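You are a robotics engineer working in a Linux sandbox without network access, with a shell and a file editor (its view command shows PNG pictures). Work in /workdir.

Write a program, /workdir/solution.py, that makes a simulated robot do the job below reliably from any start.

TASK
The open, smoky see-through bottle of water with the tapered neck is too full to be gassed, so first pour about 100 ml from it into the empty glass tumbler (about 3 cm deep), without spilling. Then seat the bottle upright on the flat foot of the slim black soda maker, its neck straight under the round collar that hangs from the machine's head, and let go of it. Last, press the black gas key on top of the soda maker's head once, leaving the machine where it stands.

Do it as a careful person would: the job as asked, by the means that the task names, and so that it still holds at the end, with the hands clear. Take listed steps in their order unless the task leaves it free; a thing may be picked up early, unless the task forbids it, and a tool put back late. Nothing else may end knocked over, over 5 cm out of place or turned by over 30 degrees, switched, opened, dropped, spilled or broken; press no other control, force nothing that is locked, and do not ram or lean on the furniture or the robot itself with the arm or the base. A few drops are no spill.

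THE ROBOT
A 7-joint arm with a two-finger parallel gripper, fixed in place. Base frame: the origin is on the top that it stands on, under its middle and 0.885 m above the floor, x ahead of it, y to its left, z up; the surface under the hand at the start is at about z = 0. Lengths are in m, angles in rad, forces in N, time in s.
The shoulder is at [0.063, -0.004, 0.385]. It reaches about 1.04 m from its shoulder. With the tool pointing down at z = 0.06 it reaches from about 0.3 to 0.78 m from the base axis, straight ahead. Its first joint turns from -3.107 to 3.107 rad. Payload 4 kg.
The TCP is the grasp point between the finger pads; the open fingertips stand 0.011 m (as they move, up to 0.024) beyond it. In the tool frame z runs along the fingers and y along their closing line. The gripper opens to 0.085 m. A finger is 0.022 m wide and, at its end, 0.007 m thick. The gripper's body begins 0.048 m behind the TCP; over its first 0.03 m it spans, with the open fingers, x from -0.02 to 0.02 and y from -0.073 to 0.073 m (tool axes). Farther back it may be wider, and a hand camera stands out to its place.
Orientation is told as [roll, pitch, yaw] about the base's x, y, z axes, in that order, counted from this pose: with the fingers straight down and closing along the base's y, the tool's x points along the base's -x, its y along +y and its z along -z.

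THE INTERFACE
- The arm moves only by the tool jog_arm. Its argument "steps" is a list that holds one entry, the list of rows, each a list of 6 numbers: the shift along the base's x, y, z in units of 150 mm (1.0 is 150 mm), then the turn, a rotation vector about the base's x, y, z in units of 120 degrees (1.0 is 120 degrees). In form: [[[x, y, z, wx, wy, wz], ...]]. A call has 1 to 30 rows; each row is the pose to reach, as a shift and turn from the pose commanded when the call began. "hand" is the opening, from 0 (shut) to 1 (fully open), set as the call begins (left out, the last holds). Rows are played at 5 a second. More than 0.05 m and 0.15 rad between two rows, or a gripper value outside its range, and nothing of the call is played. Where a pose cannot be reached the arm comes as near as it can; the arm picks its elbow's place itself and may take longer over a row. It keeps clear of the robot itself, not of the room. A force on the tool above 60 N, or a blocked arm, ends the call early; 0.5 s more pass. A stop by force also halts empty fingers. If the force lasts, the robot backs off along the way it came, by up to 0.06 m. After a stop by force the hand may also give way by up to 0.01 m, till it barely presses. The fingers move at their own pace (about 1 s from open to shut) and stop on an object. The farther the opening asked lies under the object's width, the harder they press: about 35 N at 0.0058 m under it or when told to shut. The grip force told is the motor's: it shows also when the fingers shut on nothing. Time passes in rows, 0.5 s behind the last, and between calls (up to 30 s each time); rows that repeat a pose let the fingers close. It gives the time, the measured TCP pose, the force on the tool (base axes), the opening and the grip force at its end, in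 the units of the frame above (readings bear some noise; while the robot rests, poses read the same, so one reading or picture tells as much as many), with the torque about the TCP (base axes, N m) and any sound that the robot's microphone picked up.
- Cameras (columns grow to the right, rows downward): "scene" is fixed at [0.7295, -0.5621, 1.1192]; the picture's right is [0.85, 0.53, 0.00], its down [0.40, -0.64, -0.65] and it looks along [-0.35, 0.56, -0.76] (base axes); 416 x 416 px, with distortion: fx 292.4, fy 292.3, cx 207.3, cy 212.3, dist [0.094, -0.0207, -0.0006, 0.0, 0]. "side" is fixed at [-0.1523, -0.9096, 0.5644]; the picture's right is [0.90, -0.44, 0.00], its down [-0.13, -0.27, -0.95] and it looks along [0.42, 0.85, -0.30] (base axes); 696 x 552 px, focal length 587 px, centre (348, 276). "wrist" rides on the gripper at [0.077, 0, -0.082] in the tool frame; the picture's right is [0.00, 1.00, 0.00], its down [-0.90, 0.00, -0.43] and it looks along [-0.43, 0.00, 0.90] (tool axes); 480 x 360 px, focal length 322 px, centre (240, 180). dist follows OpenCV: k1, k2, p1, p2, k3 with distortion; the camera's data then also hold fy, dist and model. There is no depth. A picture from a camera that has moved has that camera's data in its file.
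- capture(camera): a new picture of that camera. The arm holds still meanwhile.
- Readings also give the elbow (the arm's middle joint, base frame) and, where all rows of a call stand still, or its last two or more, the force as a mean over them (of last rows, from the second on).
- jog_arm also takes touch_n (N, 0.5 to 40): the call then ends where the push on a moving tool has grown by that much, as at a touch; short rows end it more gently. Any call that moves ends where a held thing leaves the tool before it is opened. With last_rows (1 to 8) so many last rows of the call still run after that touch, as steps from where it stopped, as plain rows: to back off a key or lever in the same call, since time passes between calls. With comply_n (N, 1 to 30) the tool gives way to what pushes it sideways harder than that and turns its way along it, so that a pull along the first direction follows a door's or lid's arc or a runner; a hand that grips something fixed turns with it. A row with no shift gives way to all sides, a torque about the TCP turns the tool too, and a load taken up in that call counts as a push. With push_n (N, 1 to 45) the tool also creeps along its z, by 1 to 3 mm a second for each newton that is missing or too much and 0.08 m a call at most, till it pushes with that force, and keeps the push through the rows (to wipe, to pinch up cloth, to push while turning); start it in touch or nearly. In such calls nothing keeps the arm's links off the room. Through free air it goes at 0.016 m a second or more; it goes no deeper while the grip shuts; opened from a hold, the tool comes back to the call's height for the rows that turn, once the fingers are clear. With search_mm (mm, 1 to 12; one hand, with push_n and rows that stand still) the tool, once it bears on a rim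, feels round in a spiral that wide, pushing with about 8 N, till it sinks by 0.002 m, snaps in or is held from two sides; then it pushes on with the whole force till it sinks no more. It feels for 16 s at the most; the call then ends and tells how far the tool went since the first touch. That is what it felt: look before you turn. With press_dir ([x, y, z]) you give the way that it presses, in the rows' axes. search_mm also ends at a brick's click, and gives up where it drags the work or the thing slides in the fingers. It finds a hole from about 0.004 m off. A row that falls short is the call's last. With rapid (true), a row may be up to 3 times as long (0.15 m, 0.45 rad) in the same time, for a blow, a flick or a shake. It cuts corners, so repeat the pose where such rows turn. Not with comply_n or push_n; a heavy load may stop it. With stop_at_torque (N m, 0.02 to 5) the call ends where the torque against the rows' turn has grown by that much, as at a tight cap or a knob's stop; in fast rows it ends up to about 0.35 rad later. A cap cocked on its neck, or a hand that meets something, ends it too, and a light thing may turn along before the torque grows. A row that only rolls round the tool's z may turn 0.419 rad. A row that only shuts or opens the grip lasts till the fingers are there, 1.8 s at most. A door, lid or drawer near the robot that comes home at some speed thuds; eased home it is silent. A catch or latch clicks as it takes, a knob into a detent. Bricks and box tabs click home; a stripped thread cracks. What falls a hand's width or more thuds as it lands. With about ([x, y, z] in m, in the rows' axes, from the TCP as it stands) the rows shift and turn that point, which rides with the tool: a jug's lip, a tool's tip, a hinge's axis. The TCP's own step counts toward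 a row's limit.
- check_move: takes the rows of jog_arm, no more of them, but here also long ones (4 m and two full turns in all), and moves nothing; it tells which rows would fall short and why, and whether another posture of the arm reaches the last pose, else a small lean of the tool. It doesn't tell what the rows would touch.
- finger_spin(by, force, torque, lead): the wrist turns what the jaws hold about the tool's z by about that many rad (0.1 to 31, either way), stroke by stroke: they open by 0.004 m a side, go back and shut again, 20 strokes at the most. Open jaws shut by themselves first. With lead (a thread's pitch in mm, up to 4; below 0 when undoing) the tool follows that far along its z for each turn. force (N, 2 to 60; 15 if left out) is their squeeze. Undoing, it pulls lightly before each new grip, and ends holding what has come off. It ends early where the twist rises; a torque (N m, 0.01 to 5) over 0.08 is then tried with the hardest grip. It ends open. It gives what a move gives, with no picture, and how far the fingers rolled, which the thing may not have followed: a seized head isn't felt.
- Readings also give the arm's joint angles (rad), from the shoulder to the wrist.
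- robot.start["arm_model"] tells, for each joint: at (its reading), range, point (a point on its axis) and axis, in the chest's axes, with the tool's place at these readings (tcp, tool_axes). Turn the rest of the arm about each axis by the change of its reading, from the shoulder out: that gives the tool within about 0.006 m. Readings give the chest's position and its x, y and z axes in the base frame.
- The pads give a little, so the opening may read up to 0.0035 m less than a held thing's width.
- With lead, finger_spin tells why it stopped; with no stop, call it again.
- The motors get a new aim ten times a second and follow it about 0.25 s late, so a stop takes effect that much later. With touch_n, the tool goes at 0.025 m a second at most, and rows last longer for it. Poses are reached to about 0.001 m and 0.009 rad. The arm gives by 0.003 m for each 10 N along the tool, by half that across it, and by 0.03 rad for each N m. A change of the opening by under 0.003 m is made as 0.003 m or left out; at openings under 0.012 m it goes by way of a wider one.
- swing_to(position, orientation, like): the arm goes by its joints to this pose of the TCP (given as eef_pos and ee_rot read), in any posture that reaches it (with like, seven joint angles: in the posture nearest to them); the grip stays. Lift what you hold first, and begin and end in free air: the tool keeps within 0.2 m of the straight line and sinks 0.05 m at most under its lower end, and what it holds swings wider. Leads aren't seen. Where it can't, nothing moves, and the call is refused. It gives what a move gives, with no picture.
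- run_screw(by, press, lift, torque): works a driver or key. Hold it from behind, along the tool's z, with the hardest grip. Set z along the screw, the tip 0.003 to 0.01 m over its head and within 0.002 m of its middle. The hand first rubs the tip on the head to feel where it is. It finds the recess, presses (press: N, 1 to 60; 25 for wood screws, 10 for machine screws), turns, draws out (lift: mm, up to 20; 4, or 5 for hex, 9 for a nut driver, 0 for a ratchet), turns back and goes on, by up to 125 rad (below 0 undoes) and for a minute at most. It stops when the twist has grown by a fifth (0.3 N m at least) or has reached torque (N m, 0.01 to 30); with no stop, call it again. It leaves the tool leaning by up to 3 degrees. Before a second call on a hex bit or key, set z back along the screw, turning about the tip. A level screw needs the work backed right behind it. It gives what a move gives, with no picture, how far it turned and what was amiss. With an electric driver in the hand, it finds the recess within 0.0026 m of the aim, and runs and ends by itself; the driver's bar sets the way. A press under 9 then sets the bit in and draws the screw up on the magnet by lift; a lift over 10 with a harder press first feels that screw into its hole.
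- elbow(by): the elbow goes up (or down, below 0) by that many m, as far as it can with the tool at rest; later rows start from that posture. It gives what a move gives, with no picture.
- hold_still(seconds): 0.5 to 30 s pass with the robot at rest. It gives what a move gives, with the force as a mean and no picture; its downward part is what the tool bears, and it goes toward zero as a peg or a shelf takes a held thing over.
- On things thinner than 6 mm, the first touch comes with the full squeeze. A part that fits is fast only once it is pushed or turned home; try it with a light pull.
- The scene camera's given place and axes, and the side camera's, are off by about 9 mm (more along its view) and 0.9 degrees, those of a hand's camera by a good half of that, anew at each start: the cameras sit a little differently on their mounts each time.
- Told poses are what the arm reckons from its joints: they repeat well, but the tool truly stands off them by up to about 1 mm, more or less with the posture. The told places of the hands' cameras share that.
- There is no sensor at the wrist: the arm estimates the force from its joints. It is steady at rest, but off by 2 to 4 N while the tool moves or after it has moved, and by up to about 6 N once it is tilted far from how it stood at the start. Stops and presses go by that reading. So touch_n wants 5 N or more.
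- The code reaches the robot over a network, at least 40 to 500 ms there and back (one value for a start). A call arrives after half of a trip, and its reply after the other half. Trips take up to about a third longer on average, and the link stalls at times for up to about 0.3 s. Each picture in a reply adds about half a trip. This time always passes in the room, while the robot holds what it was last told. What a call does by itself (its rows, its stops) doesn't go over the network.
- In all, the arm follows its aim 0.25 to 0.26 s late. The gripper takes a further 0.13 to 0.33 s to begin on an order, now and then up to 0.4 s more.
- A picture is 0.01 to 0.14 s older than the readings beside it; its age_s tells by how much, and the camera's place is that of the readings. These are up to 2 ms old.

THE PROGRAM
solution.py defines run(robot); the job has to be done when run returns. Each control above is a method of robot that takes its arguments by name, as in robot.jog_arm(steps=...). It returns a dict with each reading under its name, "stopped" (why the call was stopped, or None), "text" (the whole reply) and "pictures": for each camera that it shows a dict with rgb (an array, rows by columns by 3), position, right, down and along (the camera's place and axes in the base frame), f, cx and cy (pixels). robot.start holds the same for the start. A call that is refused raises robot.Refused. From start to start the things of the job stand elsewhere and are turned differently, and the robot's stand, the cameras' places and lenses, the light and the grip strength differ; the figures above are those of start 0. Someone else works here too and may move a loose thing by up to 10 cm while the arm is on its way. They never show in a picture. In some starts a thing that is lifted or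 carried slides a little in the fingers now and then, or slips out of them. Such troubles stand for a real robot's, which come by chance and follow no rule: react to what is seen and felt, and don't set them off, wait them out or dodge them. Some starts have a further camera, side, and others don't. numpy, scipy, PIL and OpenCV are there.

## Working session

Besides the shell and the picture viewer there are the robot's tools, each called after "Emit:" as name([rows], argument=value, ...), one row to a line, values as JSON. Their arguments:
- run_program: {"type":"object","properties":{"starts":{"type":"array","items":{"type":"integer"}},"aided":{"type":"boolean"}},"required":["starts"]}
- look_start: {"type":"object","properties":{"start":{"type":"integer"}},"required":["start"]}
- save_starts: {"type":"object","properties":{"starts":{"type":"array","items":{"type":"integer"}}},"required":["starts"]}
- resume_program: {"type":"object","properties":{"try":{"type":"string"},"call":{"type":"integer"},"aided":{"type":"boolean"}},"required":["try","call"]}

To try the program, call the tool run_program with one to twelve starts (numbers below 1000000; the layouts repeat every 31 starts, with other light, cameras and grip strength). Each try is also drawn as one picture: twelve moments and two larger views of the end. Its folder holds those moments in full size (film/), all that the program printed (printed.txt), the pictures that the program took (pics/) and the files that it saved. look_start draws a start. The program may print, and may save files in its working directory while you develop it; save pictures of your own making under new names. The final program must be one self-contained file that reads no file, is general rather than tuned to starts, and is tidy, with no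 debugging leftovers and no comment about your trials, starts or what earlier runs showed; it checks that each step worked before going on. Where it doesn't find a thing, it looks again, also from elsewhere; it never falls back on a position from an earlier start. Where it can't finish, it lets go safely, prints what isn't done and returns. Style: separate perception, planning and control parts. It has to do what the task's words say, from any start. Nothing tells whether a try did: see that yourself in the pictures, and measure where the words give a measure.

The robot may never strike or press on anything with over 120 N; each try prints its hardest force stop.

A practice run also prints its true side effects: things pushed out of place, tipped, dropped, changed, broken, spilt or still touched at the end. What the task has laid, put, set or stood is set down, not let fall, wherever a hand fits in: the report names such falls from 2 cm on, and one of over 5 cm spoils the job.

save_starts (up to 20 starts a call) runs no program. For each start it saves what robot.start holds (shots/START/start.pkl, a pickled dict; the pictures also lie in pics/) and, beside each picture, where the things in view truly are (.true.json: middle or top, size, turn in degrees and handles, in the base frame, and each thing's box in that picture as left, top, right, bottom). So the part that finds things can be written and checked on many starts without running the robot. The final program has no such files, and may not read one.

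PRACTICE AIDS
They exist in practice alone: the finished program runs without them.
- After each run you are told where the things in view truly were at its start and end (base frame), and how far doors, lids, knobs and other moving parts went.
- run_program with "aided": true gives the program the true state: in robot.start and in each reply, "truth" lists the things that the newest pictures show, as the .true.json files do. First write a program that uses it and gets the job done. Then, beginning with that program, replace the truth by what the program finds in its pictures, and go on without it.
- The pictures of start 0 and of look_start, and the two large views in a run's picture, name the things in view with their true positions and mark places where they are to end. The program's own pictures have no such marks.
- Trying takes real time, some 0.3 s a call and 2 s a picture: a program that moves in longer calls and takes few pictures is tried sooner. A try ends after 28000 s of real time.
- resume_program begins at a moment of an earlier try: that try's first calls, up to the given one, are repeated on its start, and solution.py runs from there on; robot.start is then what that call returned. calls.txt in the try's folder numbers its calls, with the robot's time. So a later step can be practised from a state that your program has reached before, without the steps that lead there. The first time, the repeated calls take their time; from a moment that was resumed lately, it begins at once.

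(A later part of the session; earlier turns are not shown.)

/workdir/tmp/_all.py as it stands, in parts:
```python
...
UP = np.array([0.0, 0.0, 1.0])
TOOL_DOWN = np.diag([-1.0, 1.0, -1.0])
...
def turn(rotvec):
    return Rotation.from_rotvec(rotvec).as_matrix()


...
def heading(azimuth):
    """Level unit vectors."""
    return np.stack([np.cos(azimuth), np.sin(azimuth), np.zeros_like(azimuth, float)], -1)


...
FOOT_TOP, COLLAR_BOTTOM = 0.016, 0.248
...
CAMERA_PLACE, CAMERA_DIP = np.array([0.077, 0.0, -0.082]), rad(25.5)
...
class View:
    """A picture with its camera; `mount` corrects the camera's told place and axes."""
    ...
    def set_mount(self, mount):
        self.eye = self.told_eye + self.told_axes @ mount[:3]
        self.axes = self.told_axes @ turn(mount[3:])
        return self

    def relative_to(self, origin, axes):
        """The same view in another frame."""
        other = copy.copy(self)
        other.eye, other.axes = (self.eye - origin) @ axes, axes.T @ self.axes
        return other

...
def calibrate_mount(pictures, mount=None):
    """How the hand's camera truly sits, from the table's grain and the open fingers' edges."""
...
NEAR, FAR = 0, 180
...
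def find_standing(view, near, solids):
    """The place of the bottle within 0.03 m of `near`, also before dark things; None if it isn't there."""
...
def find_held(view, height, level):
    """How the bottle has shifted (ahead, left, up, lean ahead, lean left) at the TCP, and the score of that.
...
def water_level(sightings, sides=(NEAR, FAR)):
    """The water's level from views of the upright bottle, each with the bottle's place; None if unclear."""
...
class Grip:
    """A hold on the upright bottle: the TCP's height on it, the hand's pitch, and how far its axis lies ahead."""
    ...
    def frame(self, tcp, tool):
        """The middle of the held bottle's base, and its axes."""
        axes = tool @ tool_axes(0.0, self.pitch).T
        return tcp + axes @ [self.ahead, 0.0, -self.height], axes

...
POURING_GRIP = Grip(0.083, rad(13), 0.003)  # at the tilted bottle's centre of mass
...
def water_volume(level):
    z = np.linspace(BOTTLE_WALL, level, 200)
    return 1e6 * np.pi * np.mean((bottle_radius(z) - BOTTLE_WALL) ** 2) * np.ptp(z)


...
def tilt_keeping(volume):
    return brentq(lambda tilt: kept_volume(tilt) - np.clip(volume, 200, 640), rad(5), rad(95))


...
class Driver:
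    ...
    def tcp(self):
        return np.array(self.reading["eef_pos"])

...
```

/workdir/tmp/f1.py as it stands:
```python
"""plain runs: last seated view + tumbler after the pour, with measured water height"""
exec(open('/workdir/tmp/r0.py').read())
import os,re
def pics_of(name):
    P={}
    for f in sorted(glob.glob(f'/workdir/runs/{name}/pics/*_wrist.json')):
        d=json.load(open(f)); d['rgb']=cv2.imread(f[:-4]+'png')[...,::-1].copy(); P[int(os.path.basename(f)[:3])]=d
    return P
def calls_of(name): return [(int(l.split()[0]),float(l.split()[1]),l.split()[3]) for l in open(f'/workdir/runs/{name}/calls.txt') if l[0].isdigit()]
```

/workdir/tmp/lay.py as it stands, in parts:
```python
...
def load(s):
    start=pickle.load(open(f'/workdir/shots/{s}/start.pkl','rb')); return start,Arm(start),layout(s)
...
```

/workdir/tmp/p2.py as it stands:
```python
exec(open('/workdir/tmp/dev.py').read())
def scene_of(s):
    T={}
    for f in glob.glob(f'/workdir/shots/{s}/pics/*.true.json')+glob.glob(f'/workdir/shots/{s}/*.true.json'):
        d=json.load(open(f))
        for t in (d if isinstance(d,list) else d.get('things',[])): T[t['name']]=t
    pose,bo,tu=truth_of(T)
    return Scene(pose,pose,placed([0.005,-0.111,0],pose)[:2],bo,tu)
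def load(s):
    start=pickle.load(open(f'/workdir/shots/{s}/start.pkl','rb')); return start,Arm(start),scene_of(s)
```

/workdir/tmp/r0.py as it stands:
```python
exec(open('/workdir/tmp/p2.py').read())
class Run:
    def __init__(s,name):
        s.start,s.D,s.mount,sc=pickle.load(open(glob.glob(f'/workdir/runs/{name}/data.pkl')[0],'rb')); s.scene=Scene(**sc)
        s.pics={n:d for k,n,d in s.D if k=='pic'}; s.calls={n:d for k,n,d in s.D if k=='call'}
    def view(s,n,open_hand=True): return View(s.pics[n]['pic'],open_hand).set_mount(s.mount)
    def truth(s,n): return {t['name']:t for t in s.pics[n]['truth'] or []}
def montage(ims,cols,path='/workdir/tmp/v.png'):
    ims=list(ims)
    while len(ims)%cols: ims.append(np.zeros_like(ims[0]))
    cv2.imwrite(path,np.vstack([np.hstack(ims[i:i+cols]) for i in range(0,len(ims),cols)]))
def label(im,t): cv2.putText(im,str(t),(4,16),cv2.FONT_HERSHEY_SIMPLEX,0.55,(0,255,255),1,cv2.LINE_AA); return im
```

View /workdir/tmp/v.png

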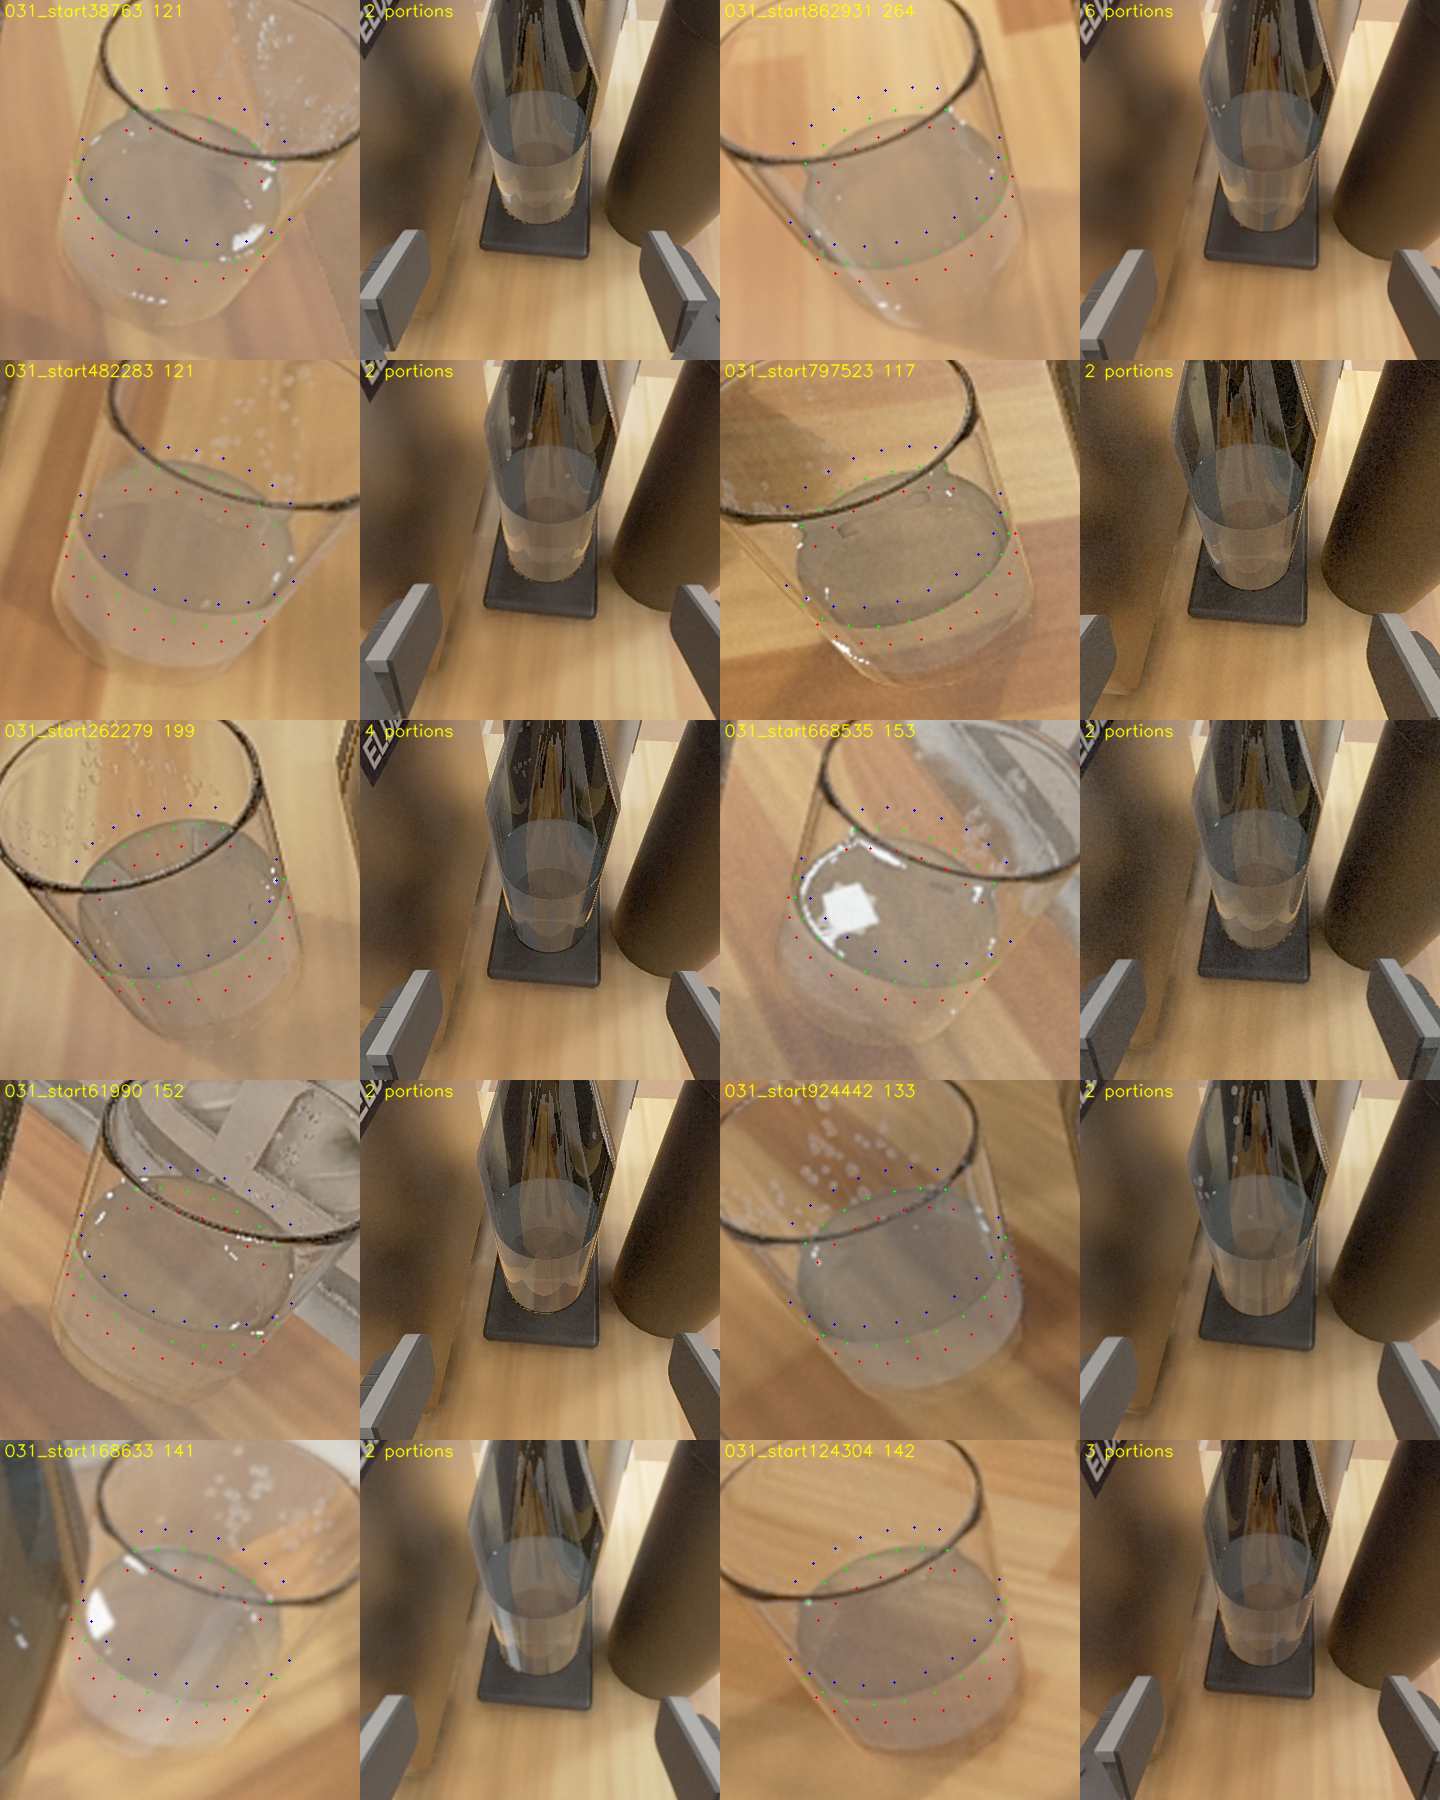

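View /workdir/runs/031_start924442/film.png

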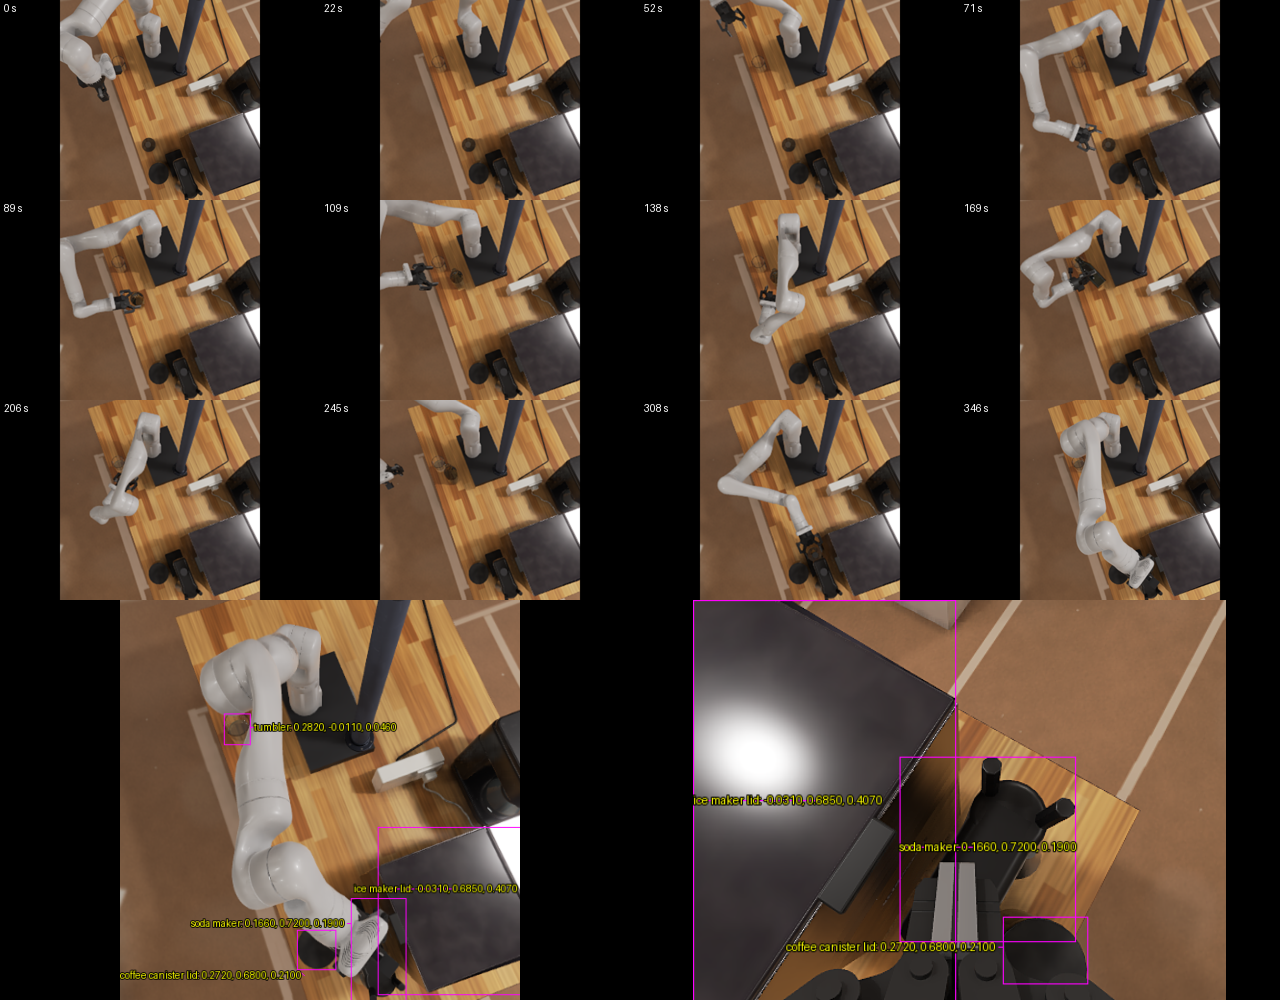

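```bash
cd /workdir && cat > tmp/f5.py <<'EOF'
"""plain runs NAME:x,y (true maker stand): water levels in hand and standing, from the program's pictures"""
exec(open('/workdir/tmp/f1.py').read())
CAM=turn([0.0,-CAMERA_DIP,0.0])@turn([0.0,0.0,np.pi/2])
for arg in sys.argv[1:]:
    name,xy=arg.split(':'); seat=np.array(eval(xy)); P=pics_of(name); C=calls_of(name); caps=[n for n,t,k in C if k=='capture']; ids=[n for n in P if n][:len(caps)]
    holds=[n for n,_,k in C if k=='hold_still']; mount=calibrate_mount([P[n] for n in ids[:6]]); out=[]; st=[]; hi=0
    for cn,n in zip(caps,ids):
        while hi<len(holds) and holds[hi]<cn: out.append('POUR'); hi+=1
        v=View(P[n],False); tool=v.told_axes@CAM.T; tcp=v.told_eye-tool@CAMERA_PLACE; v.set_mount(mount)
        pitch=np.degrees(-np.arcsin(tool[2,2])); az=np.arctan2(tool[1,2],tool[0,2])
        if abs(tool[2,1])>0.03 or tcp[2]>0.2: continue
        if pitch<15.5:
            if not any(0<h-cn<4 or 0<cn-h<8 for h in [h-6 for h in holds]+holds): continue
            w=v.relative_to(*POURING_GRIP.frame(tcp,tool)); s,sc=find_held(w,0.083,None)
            l=water_level([(w.relative_to(s[2]*UP,np.eye(3)),s[:2])],sides=(FAR,)); out.append('h%s'%(l and round(l*1000,1)))
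        elif abs(pitch-28)<0.7 or abs(pitch-33)<0.7:
            v=View(P[n]).set_mount(mount); guess=tcp[:2]+0.114*heading(az)[:2]; g=FOOT_TOP if np.linalg.norm(guess-seat)<0.03 else 0.0
            v=v.relative_to(g*UP,np.eye(3)); p=find_standing(v,guess,[])
            if p is None: continue
            l=water_level([(v,p)]); out.append('%s%s'%('F' if g else 'S',l and round(l*1000,1)))
            if l: st.append((hi,l))
    a=[l for h,l in st if h==0]; b=[l for h,l in st if h==len(holds)]
    print(name,'poured %.0f ml'%(water_volume(np.median(a))-water_volume(np.median(b))),' '.join(out),flush=True)
EOF
(python tmp/f5.py 031_start38763:0.312,0.625 031_start862931:0.733,0.151 031_start482283:0.312,0.625 031_start797523:0.556,0.54 031_start262279:0.412,0.625 > tmp/a.txt 2>&1 & python tmp/f5.py 031_start668535:0.312,0.625 031_start61990:0.675,-0.262 031_start924442:0.162,0.675 031_start168633:0.61,-0.557 031_start124304:0.521,0.575 > tmp/b.txt 2>&1; wait); cat tmp/a.txt tmp/b.txt
```

```text
031_start38763 poured 100 ml S118.2 S118.0 h116.4 h116.7 h117.2 POUR h96.3 h96.2 h96.6 POUR h92.4 h92.1 S93.6 S92.9 S93.5 S93.4 F93.8 F96.1
031_start862931 poured 89 ml S118.2 S118.1 S118.9 S118.7 S118.6 h116.4 h116.3 h116.2 POUR h98.5 h98.6 h99.0 POUR h97.7 h97.7 h98.0 POUR h98.2 h97.9 h98.3 POUR S99.0 S99.0 h96.9 h97.0 h96.7 POUR h96.9 h96.9 h96.7 POUR h94.1 S96.6 S96.6 F96.8 F96.7
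031_start482283 poured 105 ml S117.6 S118.8 h116.7 h116.7 h116.5 POUR h101.3 h101.0 h101.4 POUR h90.4 h90.1 S92.2 S91.9 F94.0 F92.8
031_start797523 poured 96 ml S118.3 S118.4 S118.2 h116.4 h117.0 h117.2 POUR h102.3 h102.3 h102.6 POUR h93.4 h93.3 S94.6 S94.9 F94.5 F94.7
031_start262279 poured 110 ml S118.2 S118.1 S118.4 S118.4 h117.7 h117.1 h117.1 POUR S103.9 h102.9 h102.7 h103.2 POUR h97.2 h96.8 h97.5 POUR h96.9 h96.5 h96.5 POUR h89.8 h89.3 S90.2 S90.7 F91.8 F92.1
031_start668535 poured 86 ml S117.7 S117.7 S117.7 S117.9 h116.7 h117.0 h116.7 POUR h96.1 h96.4 h96.2 POUR h94.6 h94.2 S96.0 S96.2 F98.3 F97.1
031_start61990 poured 120 ml S118.4 S118.8 h116.5 h116.4 h116.9 POUR h102.6 h102.7 h102.5 POUR h86.3 h86.4 S88.4 S88.8 F89.6 F89.9
031_start924442 poured 101 ml S118.3 S118.1 S118.2 h116.5 h116.3 h117.0 POUR h99.4 h99.1 h99.3 POUR h91.1 h91.3 S92.6 S91.7 F94.3 F94.0
031_start168633 poured 93 ml S117.5 S117.4 h116.2 h116.1 h115.8 POUR hNone hNone hNone POUR hNone hNone SNone SNone F94.3 F94.8
031_start124304 poured 107 ml S117.6 S117.2 S117.4 h117.5 h117.2 h117.0 POUR h95.6 h95.3 h95.8 POUR h95.6 h94.6 h94.6 POUR h90.1 h90.7 S90.8 S91.0 F91.4 F91.4
```

```bash
cd /workdir && (python tmp/f4.py 031_start38763 031_start862931 031_start482283 031_start797523 031_start262279 > tmp/a.txt 2>&1 & python tmp/f4.py 031_start668535 031_start61990 031_start924442 031_start168633 031_start124304 > tmp/b.txt 2>&1; wait); cat tmp/a.txt tmp/b.txt
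```

```text
031_start38763 . . . . . . . . . | . . . . . . . . . . . . . . . | . . . | . . . . . . . . . . . . . . . . . . |
031_start862931 . 39:-16/-1 | . . . . . . 66:-4/-2 68:-4/-2 71:-4/-3 73:-4/-2 76:-4/-3 78:-5/-3 | . | . . . . . . . . . . . . . 156t:-4/-2 157t:-4/-3 165t:-4/-3 168:-3/-2 169:-4/-3 170:-4/-3 172t:-4/-3 174t:-4/-3 181t:-4/-3 184:-4/-3 185:-4/-3 186:-4/-3 189t:-5/-3 190t:-4/-3 197t:-4/-4 200:-4/-4 201:-4/-3 | 213:-15/-1 | . . . . . . . . . . . . 253t:-2/-5 256:-2/-5 258:-2/-5 259:-2/-5 | . . . . . . . . . . 300:-6/-3 302:-6/-2 304:-6/-3 306:-6/-3 308:-6/-1 310:-6/-3 312:-6/-0 314:-6/-1 317:-6/-1 319:-6/-1 321:-5/-1 323:-6/-3 |
031_start482283 . 44:-17/-1 46:-17/-1 49:-16/-2 51:-16/-2 54:-17/-2 56:-16/-2 59:-16/-2 | . . . . . . . . . . . . . . . . . | . . . . . . . . . . . . . . . . . . . |
031_start797523 . . | . . . . . . . . . . . . . . . . . | . 134:-3/-0 136:-3/-1 139:-4/-1 141:-3/0 143:-3/-1 145:-4/-1 148:-3/-0 150:-3/-1 152:-3/0 154:-3/1 157:-3/-0 159:-3/0 161:-3/0 |
031_start262279 . . . . . . . . | . 86:-18/-1 | . . . . . . . 116:-2/-4 118:-2/-4 119:-2/-4 | . . . . . . . . . . . . . . . . . . . . . | . . . . . . . . . . . . . . . . . . . . . |
031_start668535 . . . . . . . 59:-3/-1 . 64:-3/-2 66:-3/-1 . 71:-4/-2 | . | . . . . . . . . . . . . . . . . | . . . . . . . . . . . . . . . . . . . |
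031_start61990 . . . . . . . . . . . . . | . . . . . . . . . . . . . . . | . . . . . . . . . . . . . . . . . . . . |
031_start924442 . . . . . | . . . . . . . . . . . . . . . | . 163:-14/5 165:-15/3 167:-14/-3 170:-15/-3 172:-15/1 174:-15/3 176:-14/9 178:-15/3 181:-14/6 183:-14/4 185:-14/3 187:-15/4 190:-13/1 192:-15/2 194:-15/2 |
031_start168633 . . . . | . . . . . . . . . . . . . . . . | . . . . . . . . . . . . |
031_start124304 . . . . | . . . . . . . . . . . . . . . . . . . . . . | . . . . . . . . . . |
```

```bash
cd /workdir && cat tmp/r0.py; cat > tmp/u4.py <<'EOF'
"""per portion: meant tilt, measured tilt at the hold, resulting level"""
exec(open('/workdir/tmp/r0.py').read())
import re,os
ROWS=[]
for d in sorted(glob.glob('/workdir/runs/0*')):
    if not os.path.exists(d+'/data.pkl') or int(os.path.basename(d)[:3])<17: continue
    L=open(d+'/log.txt').read().split('\n'); start,D,mount,_=pickle.load(open(d+'/data.pkl','rb'))
    calls={n:r for k,n,r in D if k=='call'}; pics={n:r for k,n,r in D if k=='pic'}
    stand=None; before=None; cur=None; off=None; out=[]
    for line in L:
        m=re.search(r'< water_level +(sides=\(180\))? *= ([0-9.]+)',line)
        if m and not m.group(1): stand=float(m.group(2))
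        if '> pour_portions' in line: off=None; first=True; cur=None; out.append('|')
        m=re.search(r'< held_level +Grip\((\S+) (\S+) (\S+)\) += (\S+)',line)
        if m:
            l=None if m.group(4)=='None' else float(m.group(4))
            if first: off=None if l is None else stand-l; first=False; vprev=water_volume(stand)
            elif cur is not None and l is not None and off is not None and 'hold' in cur:
                v=water_volume(l+off); cur.update(v=v,dv=vprev-v,head=np.degrees(cur['hold']-tilt_keeping(v))); vprev=v; ROWS.append(cur)
                out.append('[%.2f got%+.2f max%+.2f head %.2f dv %.0f%s]'%(np.degrees(cur['meant']),np.degrees(cur['hold']-cur['meant']),np.degrees(cur['max']-cur['meant']),cur['head'],cur['dv'],' slid' if float(m.group(2))!=13 or float(m.group(1))!=0.083 else '')); cur=None
        m=re.search(r'> pour_out +\[(.*)\] ([0-9.]+)',line)
        if m: cur=dict(name=os.path.basename(d),meant=float(m.group(2)),place=eval(m.group(1)))
        m=re.search(r"#(\d+) +\{'seconds'",line)
        if m and cur is not None:
            n=int(m.group(1)); g=Grip(**pics[max(k for k in pics if k<n)]['grip'])
            def tl(r): return np.arccos(g.frame(np.array(r['eef_pos']),Rotation.from_euler('xyz',r['ee_rot']).as_matrix()@TOOL_DOWN)[1][2,2])
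            cur.update(hold=tl(calls[n]),max=tl(calls[n-1]),prev=tl(calls[n-2]),F=calls[n]['contact_force'],T=calls[n]['torque'],n=n)
    print(os.path.basename(d),' '.join(out),flush=True)
pickle.dump(ROWS,open('/workdir/tmp/u4.pkl','wb'))
EOF
python tmp/u4.py
```

```text
exec(open('/workdir/tmp/p2.py').read())
class Run:
    def __init__(s,name):
        s.start,s.D,s.mount,sc=pickle.load(open(glob.glob(f'/workdir/runs/{name}/data.pkl')[0],'rb')); s.scene=Scene(**sc)
        s.pics={n:d for k,n,d in s.D if k=='pic'}; s.calls={n:d for k,n,d in s.D if k=='call'}
    def view(s,n,open_hand=True): return View(s.pics[n]['pic'],open_hand).set_mount(s.mount)
    def truth(s,n): return {t['name']:t for t in s.pics[n]['truth'] or []}
def montage(ims,cols,path='/workdir/tmp/v.png'):
    ims=list(ims)
    while len(ims)%cols: ims.append(np.zeros_like(ims[0]))
    cv2.imwrite(path,np.vstack([np.hstack(ims[i:i+cols]) for i in range(0,len(ims),cols)]))
def label(im,t): cv2.putText(im,str(t),(4,16),cv2.FONT_HERSHEY_SIMPLEX,0.55,(0,255,255),1,cv2.LINE_AA); return im
017_start46 | [83.08 got-0.25 max-0.25 head 1.64 dv 65] [84.30 got+0.02 max+0.02 head 1.63 dv 42]
017_start47 | [82.97 got+0.16 max+0.16 head 1.57 dv 79] [83.73 got+0.11 max+0.11 head 1.44 dv 24]
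017_start48 | [83.03 got+0.14 max+0.14 head 2.01 dv 66] [84.23 got-0.21 max-0.21 head 1.66 dv 34]
017_start49 | [83.08 got+0.00 max+0.00 head 1.84 dv 68] [84.25 got-0.02 max-0.02 head 2.05 dv 26 slid]
017_start50 | [83.08 got-0.28 max-0.28 head 1.99 dv 54] [84.32 got+0.06 max+0.06 head 1.83 dv 49]
018_start47 | [83.06 got+0.36 max+0.36 head 1.88 dv 75] [83.90 got+0.00 max-0.27 head 1.59 dv 22]
018_start50 | [83.02 got-0.13 max-0.07 head 1.03 dv 85] [83.51 got-0.12 max-0.12 head 1.33 dv 6]
018_start62 | [83.14 got-0.38 max-0.38 head 1.45 dv 65] [84.30 got-0.05 max+0.01 head 1.67 dv 36]
018_start69 | [83.10 got+0.09 max+0.09 head 1.91 dv 67 slid] [84.26 got+0.10 max+0.10 head 2.38 dv 20 slid] [84.26 got+0.15 max+0.15 head 1.53 dv 26 slid]
019_start63 | [82.98 got+0.14 max+0.14 head 1.76 dv 73] [83.93 got-0.01 max-0.01 head 1.86 dv 20]
019_start64 | [83.04 got-0.28 max-0.28 head 1.47 dv 70] [84.10 got-0.33 max-0.33 head 1.33 dv 33]
019_start65 | [83.11 got+0.18 max+0.18 head 1.57 dv 80] [83.84 got+0.07 max+0.07 head 1.41 dv 22]
019_start67 | [82.98 got+0.46 max+0.46 head 2.28 dv 66 slid] [84.13 got-0.25 max-0.25 head 2.01 dv 20 slid] [84.13 got+0.05 max+0.05 head 1.81 dv 14 slid]
019_start70 | [83.13 got+0.01 max+0.01 head 1.62 dv 72] [84.05 got+0.24 max+0.24 head 1.73 dv 29]
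019_start71 | [83.15 got+0.06 max+0.06 head 1.44 dv 79] [83.86 got+0.29 max+0.29 head 1.51 dv 25]
019_start72 | [83.21 got+0.01 max+0.01 head 1.69 dv 74] [84.22 got-0.17 max-0.17 head 1.44 dv 31]
019_start73 | [82.91 got-0.12 max-0.12 head 1.70 dv 66 slid] [84.06 got-0.14 max-0.14 head 0.89 dv 55 slid]
019_start75 | [83.06 got-0.29 max-0.18 head 1.57 dv 66] [84.26 got-0.18 max-0.21 head 1.59 dv 37]
019_start76 | [83.04 got-0.28 max-0.28 head 2.06 dv 53] [84.70 got+0.14 max+0.14 head 1.76 dv 68]
022_start101 | [83.07 got+0.08 max+0.08 head 1.88 dv 69] [84.20 got-0.23 max-0.21 head 1.68 dv 29]
022_start103 | [83.13 got-0.05 max+0.01 head 1.58 dv 76] [84.09 got-0.10 max-0.04 head 1.58 dv 26]
022_start52 | [83.20 got+0.11 max+0.11 head 1.39 dv 86] [83.82 got-0.25 max-0.25 head 1.15 dv 14]
022_start53 
022_start54 | [82.94 got+0.14 max+0.14 head 1.34 dv 79] [83.47 got+0.16 max+0.16 head 1.62 dv 8 slid]
022_start55 | [83.14 got-0.15 max-0.03 head 1.03 dv 86] [83.65 got-0.10 max-0.10 head 0.80 dv 23]
023_start132 | [82.80 got+0.31 max+0.42 head 1.98 dv 70] [83.81 got-0.29 max-0.29 head 1.96 dv 12] [84.21 got+0.14 max+0.20 head 2.02 dv 22]
023_start134 | [82.92 got+0.04 max+0.04 head 1.52 dv 75] [83.74 got+0.09 max+0.17 head 1.35 dv 30]
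023_start83 | [82.98 got+0.14 max+0.14 head 1.69 dv 75] [83.86 got-0.26 max-0.26 head 1.23 dv 27]
023_start84 | [82.94 got-0.06 max+0.05 head 1.48 dv 76] [83.81 got+0.07 max+0.07 head 1.63 dv 24]
023_start85 | [83.01 got-0.23 max-0.23 head 1.82 dv 62] [84.24 got-0.20 max-0.20 head 1.81 dv 36]
023_start86 | [83.07 got-0.28 max-0.28 head 1.59 dv 66] [84.27 got-0.04 max-0.04 head 1.59 dv 41]
024_start115 | [82.95 got+0.18 max+0.18 head 1.37 dv 85 slid] [83.47 got+0.10 max+0.21 head 1.22 dv 17 slid]
024_start116 | [82.99 got-0.14 max-0.14 head 2.25 dv 48]
024_start117 | [83.12 got-0.02 max+0.10 head 1.19 dv 85] [83.67 got-0.28 max-0.28 head 1.21 dv 8]
024_start85 | [83.00 got+0.03 max+0.03 head 1.57 dv 77] [83.88 got-0.09 max-0.09 head 1.29 dv 29]
024_start93 | [82.94 got+0.18 max+0.20 head 1.67 dv 76] [83.75 got-0.22 max-0.22 head 1.35 dv 21]
024_start94 | [83.08 got+0.11 max+0.22 head 1.14 dv 88] [83.44 got-0.02 max+0.08 head 1.05 dv 9]
028_start28 | [82.92 got-0.05 max-0.05 head 1.62 dv 74] [83.93 got+5.34 max+5.34 head 5.62 dv 69 slid]
028_start373492 | [83.02 got+0.03 max+0.14 head 1.69 dv 73] [84.01 got+0.18 max+0.18 head 1.85 dv 28]Traceback (most recent call last):
  File "/workdir/tmp/u4.py", line 17, in <module>
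    if first: off=None if l is None else stand-l; first=False; vprev=water_volume(stand)
                                         ~~~~~^~
TypeError: unsupported operand type(s) for -: 'NoneType' and 'float'
```

```bash
cd /workdir && sed -i "s/off=None if l is None else stand-l; first=False; vprev=water_volume(stand)/off=None if l is None or stand is None else stand-l; first=False; vprev=stand and water_volume(stand)/; s/prev=tl(calls\[n-2\]),/prev=tl(calls[n-2]),prev2=tl(calls[n-3]),dq=np.subtract(calls[n]['joint angles'],calls[n-2]['joint angles']),/" tmp/u4.py && python tmp/u4.py | tail -5 && python - <<'EOF'
import pickle,numpy as np
R=[r for r in pickle.load(open('/workdir/tmp/u4.pkl','rb')) if abs(r['hold']-r['meant'])<0.03]
d=np.degrees
e2=np.array([d(r['prev2']-r['meant'])+9 for r in R]); e1=np.array([d(r['prev']-r['meant'])+0.7 for r in R]); e0=np.array([d(r['max']-r['meant']) for r in R])
print(len(R),'means',e2.mean(),e1.mean(),e0.mean(),'std',e2.std(),e1.std(),e0.std()); print(np.corrcoef([e2,e1,e0]).round(2))
for r,a,b in list(zip(R,e1,e0))[:25]: print('%.2f %.2f'%(a,b),d(r['dq']).round(2))
# within-hold differences of head
D=[(b['head']-a['head'],b['dv']) for a,b in zip(R,R[1:]) if a['name']==b['name'] and a['dv']>40]
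D=np.array(D); print(len(D),D[:,0].mean(),np.median(D[:,0]),D[:,0].std(),np.sort(D[:,0]).round(2))
H=np.array([r['head'] for r in R if r['dv']>45]); print(H.mean(),H.std())
EOF
```

```text
029_start373492 | | [83.02 got-0.27 max-0.27 head 1.52 dv 70] [84.15 got+0.15 max+0.15 head 1.65 dv 41]
030_start28 | [83.06 got-0.06 max-0.06 head 4.29 dv 1 slid] | [83.06 got-0.16 max-0.16 head 1.39 dv 76] [83.95 got-0.02 max-0.02 head 1.10 dv 37]
030_start54 | [83.02 got-0.09 max-0.09 head 1.53 dv 72] [83.98 got+0.05 max+0.05 head 1.51 dv 32]
030_start67 | | [82.95 got+0.25 max+0.25 head 1.49 dv 4] [83.53 got+0.22 max+0.22 head 1.89 dv 4] [83.93 got+0.26 max+0.26 head 1.73 dv 17]
030_start69 |
87 means 0.03649819564955469 -0.015828364087392376 -0.0016031433869245668 std 0.18518004261186488 0.20466049155365218 0.18730568599984956
[[ 1.   -0.53 -0.  ]
 [-0.53  1.   -0.45]
 [-0.   -0.45  1.  ]]
0.11 -0.25 [ 0.29  0.11  0.   -0.11 -0.06 -0.29 -0.29]
0.04 0.02 [ 0.52  0.69  0.    0.11  0.29 -0.63 -1.6 ]
-0.29 0.16 [-0.23  0.   -0.4  -0.11 -0.06 -0.34  0.92]
0.13 0.11 [-0.4  -0.06 -0.11 -0.17 -0.29 -0.46  0.52]
-0.31 0.14 [-0.23  0.34 -0.29 -0.11  0.29 -0.11  0.8 ]
0.01 -0.21 [-0.06 -0.23 -0.11  0.4   0.    0.29  0.4 ]
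-0.34 0.00 [-0.46  0.4  -0.29  0.29  0.29  0.52  0.97]
0.09 -0.02 [-0.17  0.   -0.4   0.4   0.    0.57  0.52]
0.10 -0.28 [ 0.06  0.11  0.11  0.17  0.06  0.11 -0.4 ]
-0.30 0.06 [ 0.23  0.06  0.29  0.06 -0.23  0.   -0.92]
-0.04 0.36 [-0.23  0.29 -0.17 -0.46 -0.34 -0.69  0.86]
0.05 -0.27 [-0.52 -0.34 -0.4   0.4   0.11  0.29  0.52]
-0.04 -0.07 [-0.23 -0.11  0.23 -0.4  -0.4  -0.4  -0.17]
-0.12 -0.12 [-0.29  0.    0.06 -0.63 -0.4  -0.74 -0.11]
0.32 -0.38 [ 0.    0.    0.11  0.    0.11  0.   -0.06]
-0.33 0.01 [-0.17  0.4  -0.06  0.17 -0.29 -0.29  1.6 ]
-0.01 0.09 [-0.52  0.4  -0.34  0.11  0.23  0.    0.8 ]
0.14 0.10 [-0.23 -0.11 -0.29  0.29  0.    0.52  0.52]
-0.12 0.15 [ 0.11 -0.17 -0.06 -0.11  0.4  -0.29  0.4 ]
0.13 0.14 [ 0.17 -0.17  0.   -0.4  -0.17  0.52 -0.63]
0.04 -0.01 [ 0.4  -0.06  0.11 -0.4   0.11  0.8  -0.4 ]
-0.11 -0.28 [-0.17  0.   -0.17  0.06  0.    0.17  0.4 ]
0.39 -0.33 [ 0.34 -0.52  0.23  0.    0.11 -0.69 -0.29]
0.04 0.18 [-0.52  0.46 -0.29  0.17  0.34  0.    0.92]
-0.37 0.07 [-0.4   0.17 -0.29  0.17  0.17  0.4   0.92]
39 -0.07853562882268271 -0.08955346214848325 0.23693580208307063 [-0.8  -0.47 -0.35 -0.32 -0.3  -0.29 -0.28 -0.28 -0.27 -0.25 -0.24 -0.23
 -0.2  -0.17 -0.16 -0.15 -0.15 -0.14 -0.13 -0.09 -0.03 -0.01 -0.   -0.
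  0.01  0.01  0.02  0.02  0.07  0.1   0.12  0.12  0.16  0.16  0.21  0.21
  0.28  0.3   0.48]
1.61772402101421 0.29705145783822623
```

```bash
cd /workdir && python - <<'EOF'
import pickle,numpy as np,glob
R=[r for r in pickle.load(open('/workdir/tmp/u4.pkl','rb')) if abs(r['hold']-r['meant'])<0.03]
d=np.degrees
P=[(a,b) for a,b in zip(R,R[1:]) if a['name']==b['name'] and a['dv']>40 and b['dv']>10 and abs(b['head']-a['head'])<0.6]
def f(r): 
    got=d(r['hold']-r['meant']); return np.array([r['head']-got, got, d(r['prev']-r['meant'])+0.7, d(r['prev2']-r['meant'])+9])
X=np.array([f(b)-f(a) for a,b in P]); print(len(X),'std with meant %.3f with measured %.3f'%(X[:,0].std(),(X[:,0]+X[:,1]).std()))
for cols in ([1],[1,2],[1,2,3]):
    A=np.c_[np.ones(len(X)),X[:,cols]]; c=np.linalg.lstsq(A,-X[:,0],rcond=None)[0]; print(cols,c.round(2),(A@c+X[:,0]).std().round(3))
s,D,_,_=pickle.load(open('/workdir/runs/030_start54/data.pkl','rb'))
C=[(n,r) for k,n,r in D if k=='call']
for n,r in C[60:80]: print(n,r['ee_rot'],r['joint angles'],r['eef_pos'])
EOF
```

```text
34 std with meant 0.257 with measured 0.202
[1] [0.07 0.66] 0.178
[1, 2] [ 0.07  0.65 -0.03] 0.178
[1, 2, 3] [0.09 0.67 0.05 0.2 ] 0.175
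91 [-2.599, 0.845, -0.103] [-0.367, 0.922, -0.089, 1.618, -0.339, -1.642, -0.115] [0.7289, -0.336, 0.5582]
92 [2.884, 0.894, -0.153] [-0.667, 0.942, -0.086, 1.543, 0.654, -1.677, -0.208] [0.7363, -0.2639, 0.5725]
93 [1.824, 1.157, -0.557] [-0.949, 0.956, -0.051, 1.478, 1.63, -1.7, -0.311] [0.6112, -0.2181, 0.4204]
94 [0.01, 1.08, -1.826] [-1.208, 0.969, 0.033, 1.408, 2.587, -1.742, -0.393] [0.3236, -0.2676, 0.2501]
96 [-0.007, 1.084, -1.838] [-1.201, 1.194, 0.038, 1.361, 2.587, -1.595, -0.304] [0.3244, -0.2665, 0.1323]
98 [-0.003, 1.194, -1.833] [-1.194, 1.272, -0.007, 1.403, 2.559, -1.573, -0.278] [0.3364, -0.2258, 0.1132]
100 [-0.012, 1.339, -1.841] [-1.159, 1.403, -0.052, 1.454, 2.499, -1.532, -0.22] [0.3539, -0.1625, 0.0831]
101 [-0.012, 1.339, -1.847] [-1.161, 1.401, -0.051, 1.457, 2.498, -1.531, -0.218] [0.3535, -0.1629, 0.0832]
102 [0.01, 1.344, -1.824] [-1.173, 1.375, -0.068, 1.478, 2.506, -1.532, -0.229] [0.3535, -0.1627, 0.0973]
104 [0.016, 1.34, -1.717] [-1.166, 1.393, -0.042, 1.365, 2.594, -1.646, -0.236] [0.3305, -0.1862, 0.0979]
106 [-0.018, 1.347, -1.639] [-1.159, 1.426, -0.014, 1.234, 2.683, -1.773, -0.23] [0.3049, -0.2116, 0.0984]
110 [1.173, 0.52, -0.564] [-1.457, 1.335, -0.284, 1.51, 2.751, -1.379, 0.621] [0.3059, -0.2107, 0.0936]
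112 [1.257, 0.213, -0.541] [-1.566, 1.349, -0.398, 1.553, 2.758, -1.312, 0.867] [0.3186, -0.215, 0.1072]
113 [1.288, 0.071, -0.53] [-1.585, 1.332, -0.394, 1.578, 2.721, -1.321, 1.026] [0.3193, -0.2163, 0.1204]
114 [1.283, 0.061, -0.532] [-1.585, 1.325, -0.398, 1.587, 2.719, -1.312, 1.035] [0.3206, -0.2159, 0.1213]
115 [1.283, 0.061, -0.532] [-1.585, 1.326, -0.398, 1.585, 2.719, -1.312, 1.035] [0.3205, -0.2159, 0.1214]
116 [1.173, 0.522, -0.578] [-1.435, 1.325, -0.232, 1.52, 2.705, -1.388, 0.66] [0.3052, -0.2111, 0.0936]
118 [0.032, 1.345, -1.588] [-1.138, 1.424, 0.021, 1.236, 2.658, -1.784, -0.195] [0.3057, -0.2111, 0.098]
119 [-0.01, 1.346, -1.637] [-1.14, 1.424, 0.024, 1.241, 2.653, -1.78, -0.202] [0.3054, -0.2109, 0.0981]
123 [1.177, 0.522, -0.567] [-1.426, 1.326, -0.225, 1.511, 2.704, -1.4, 0.665] [0.3049, -0.2114, 0.0942]
```

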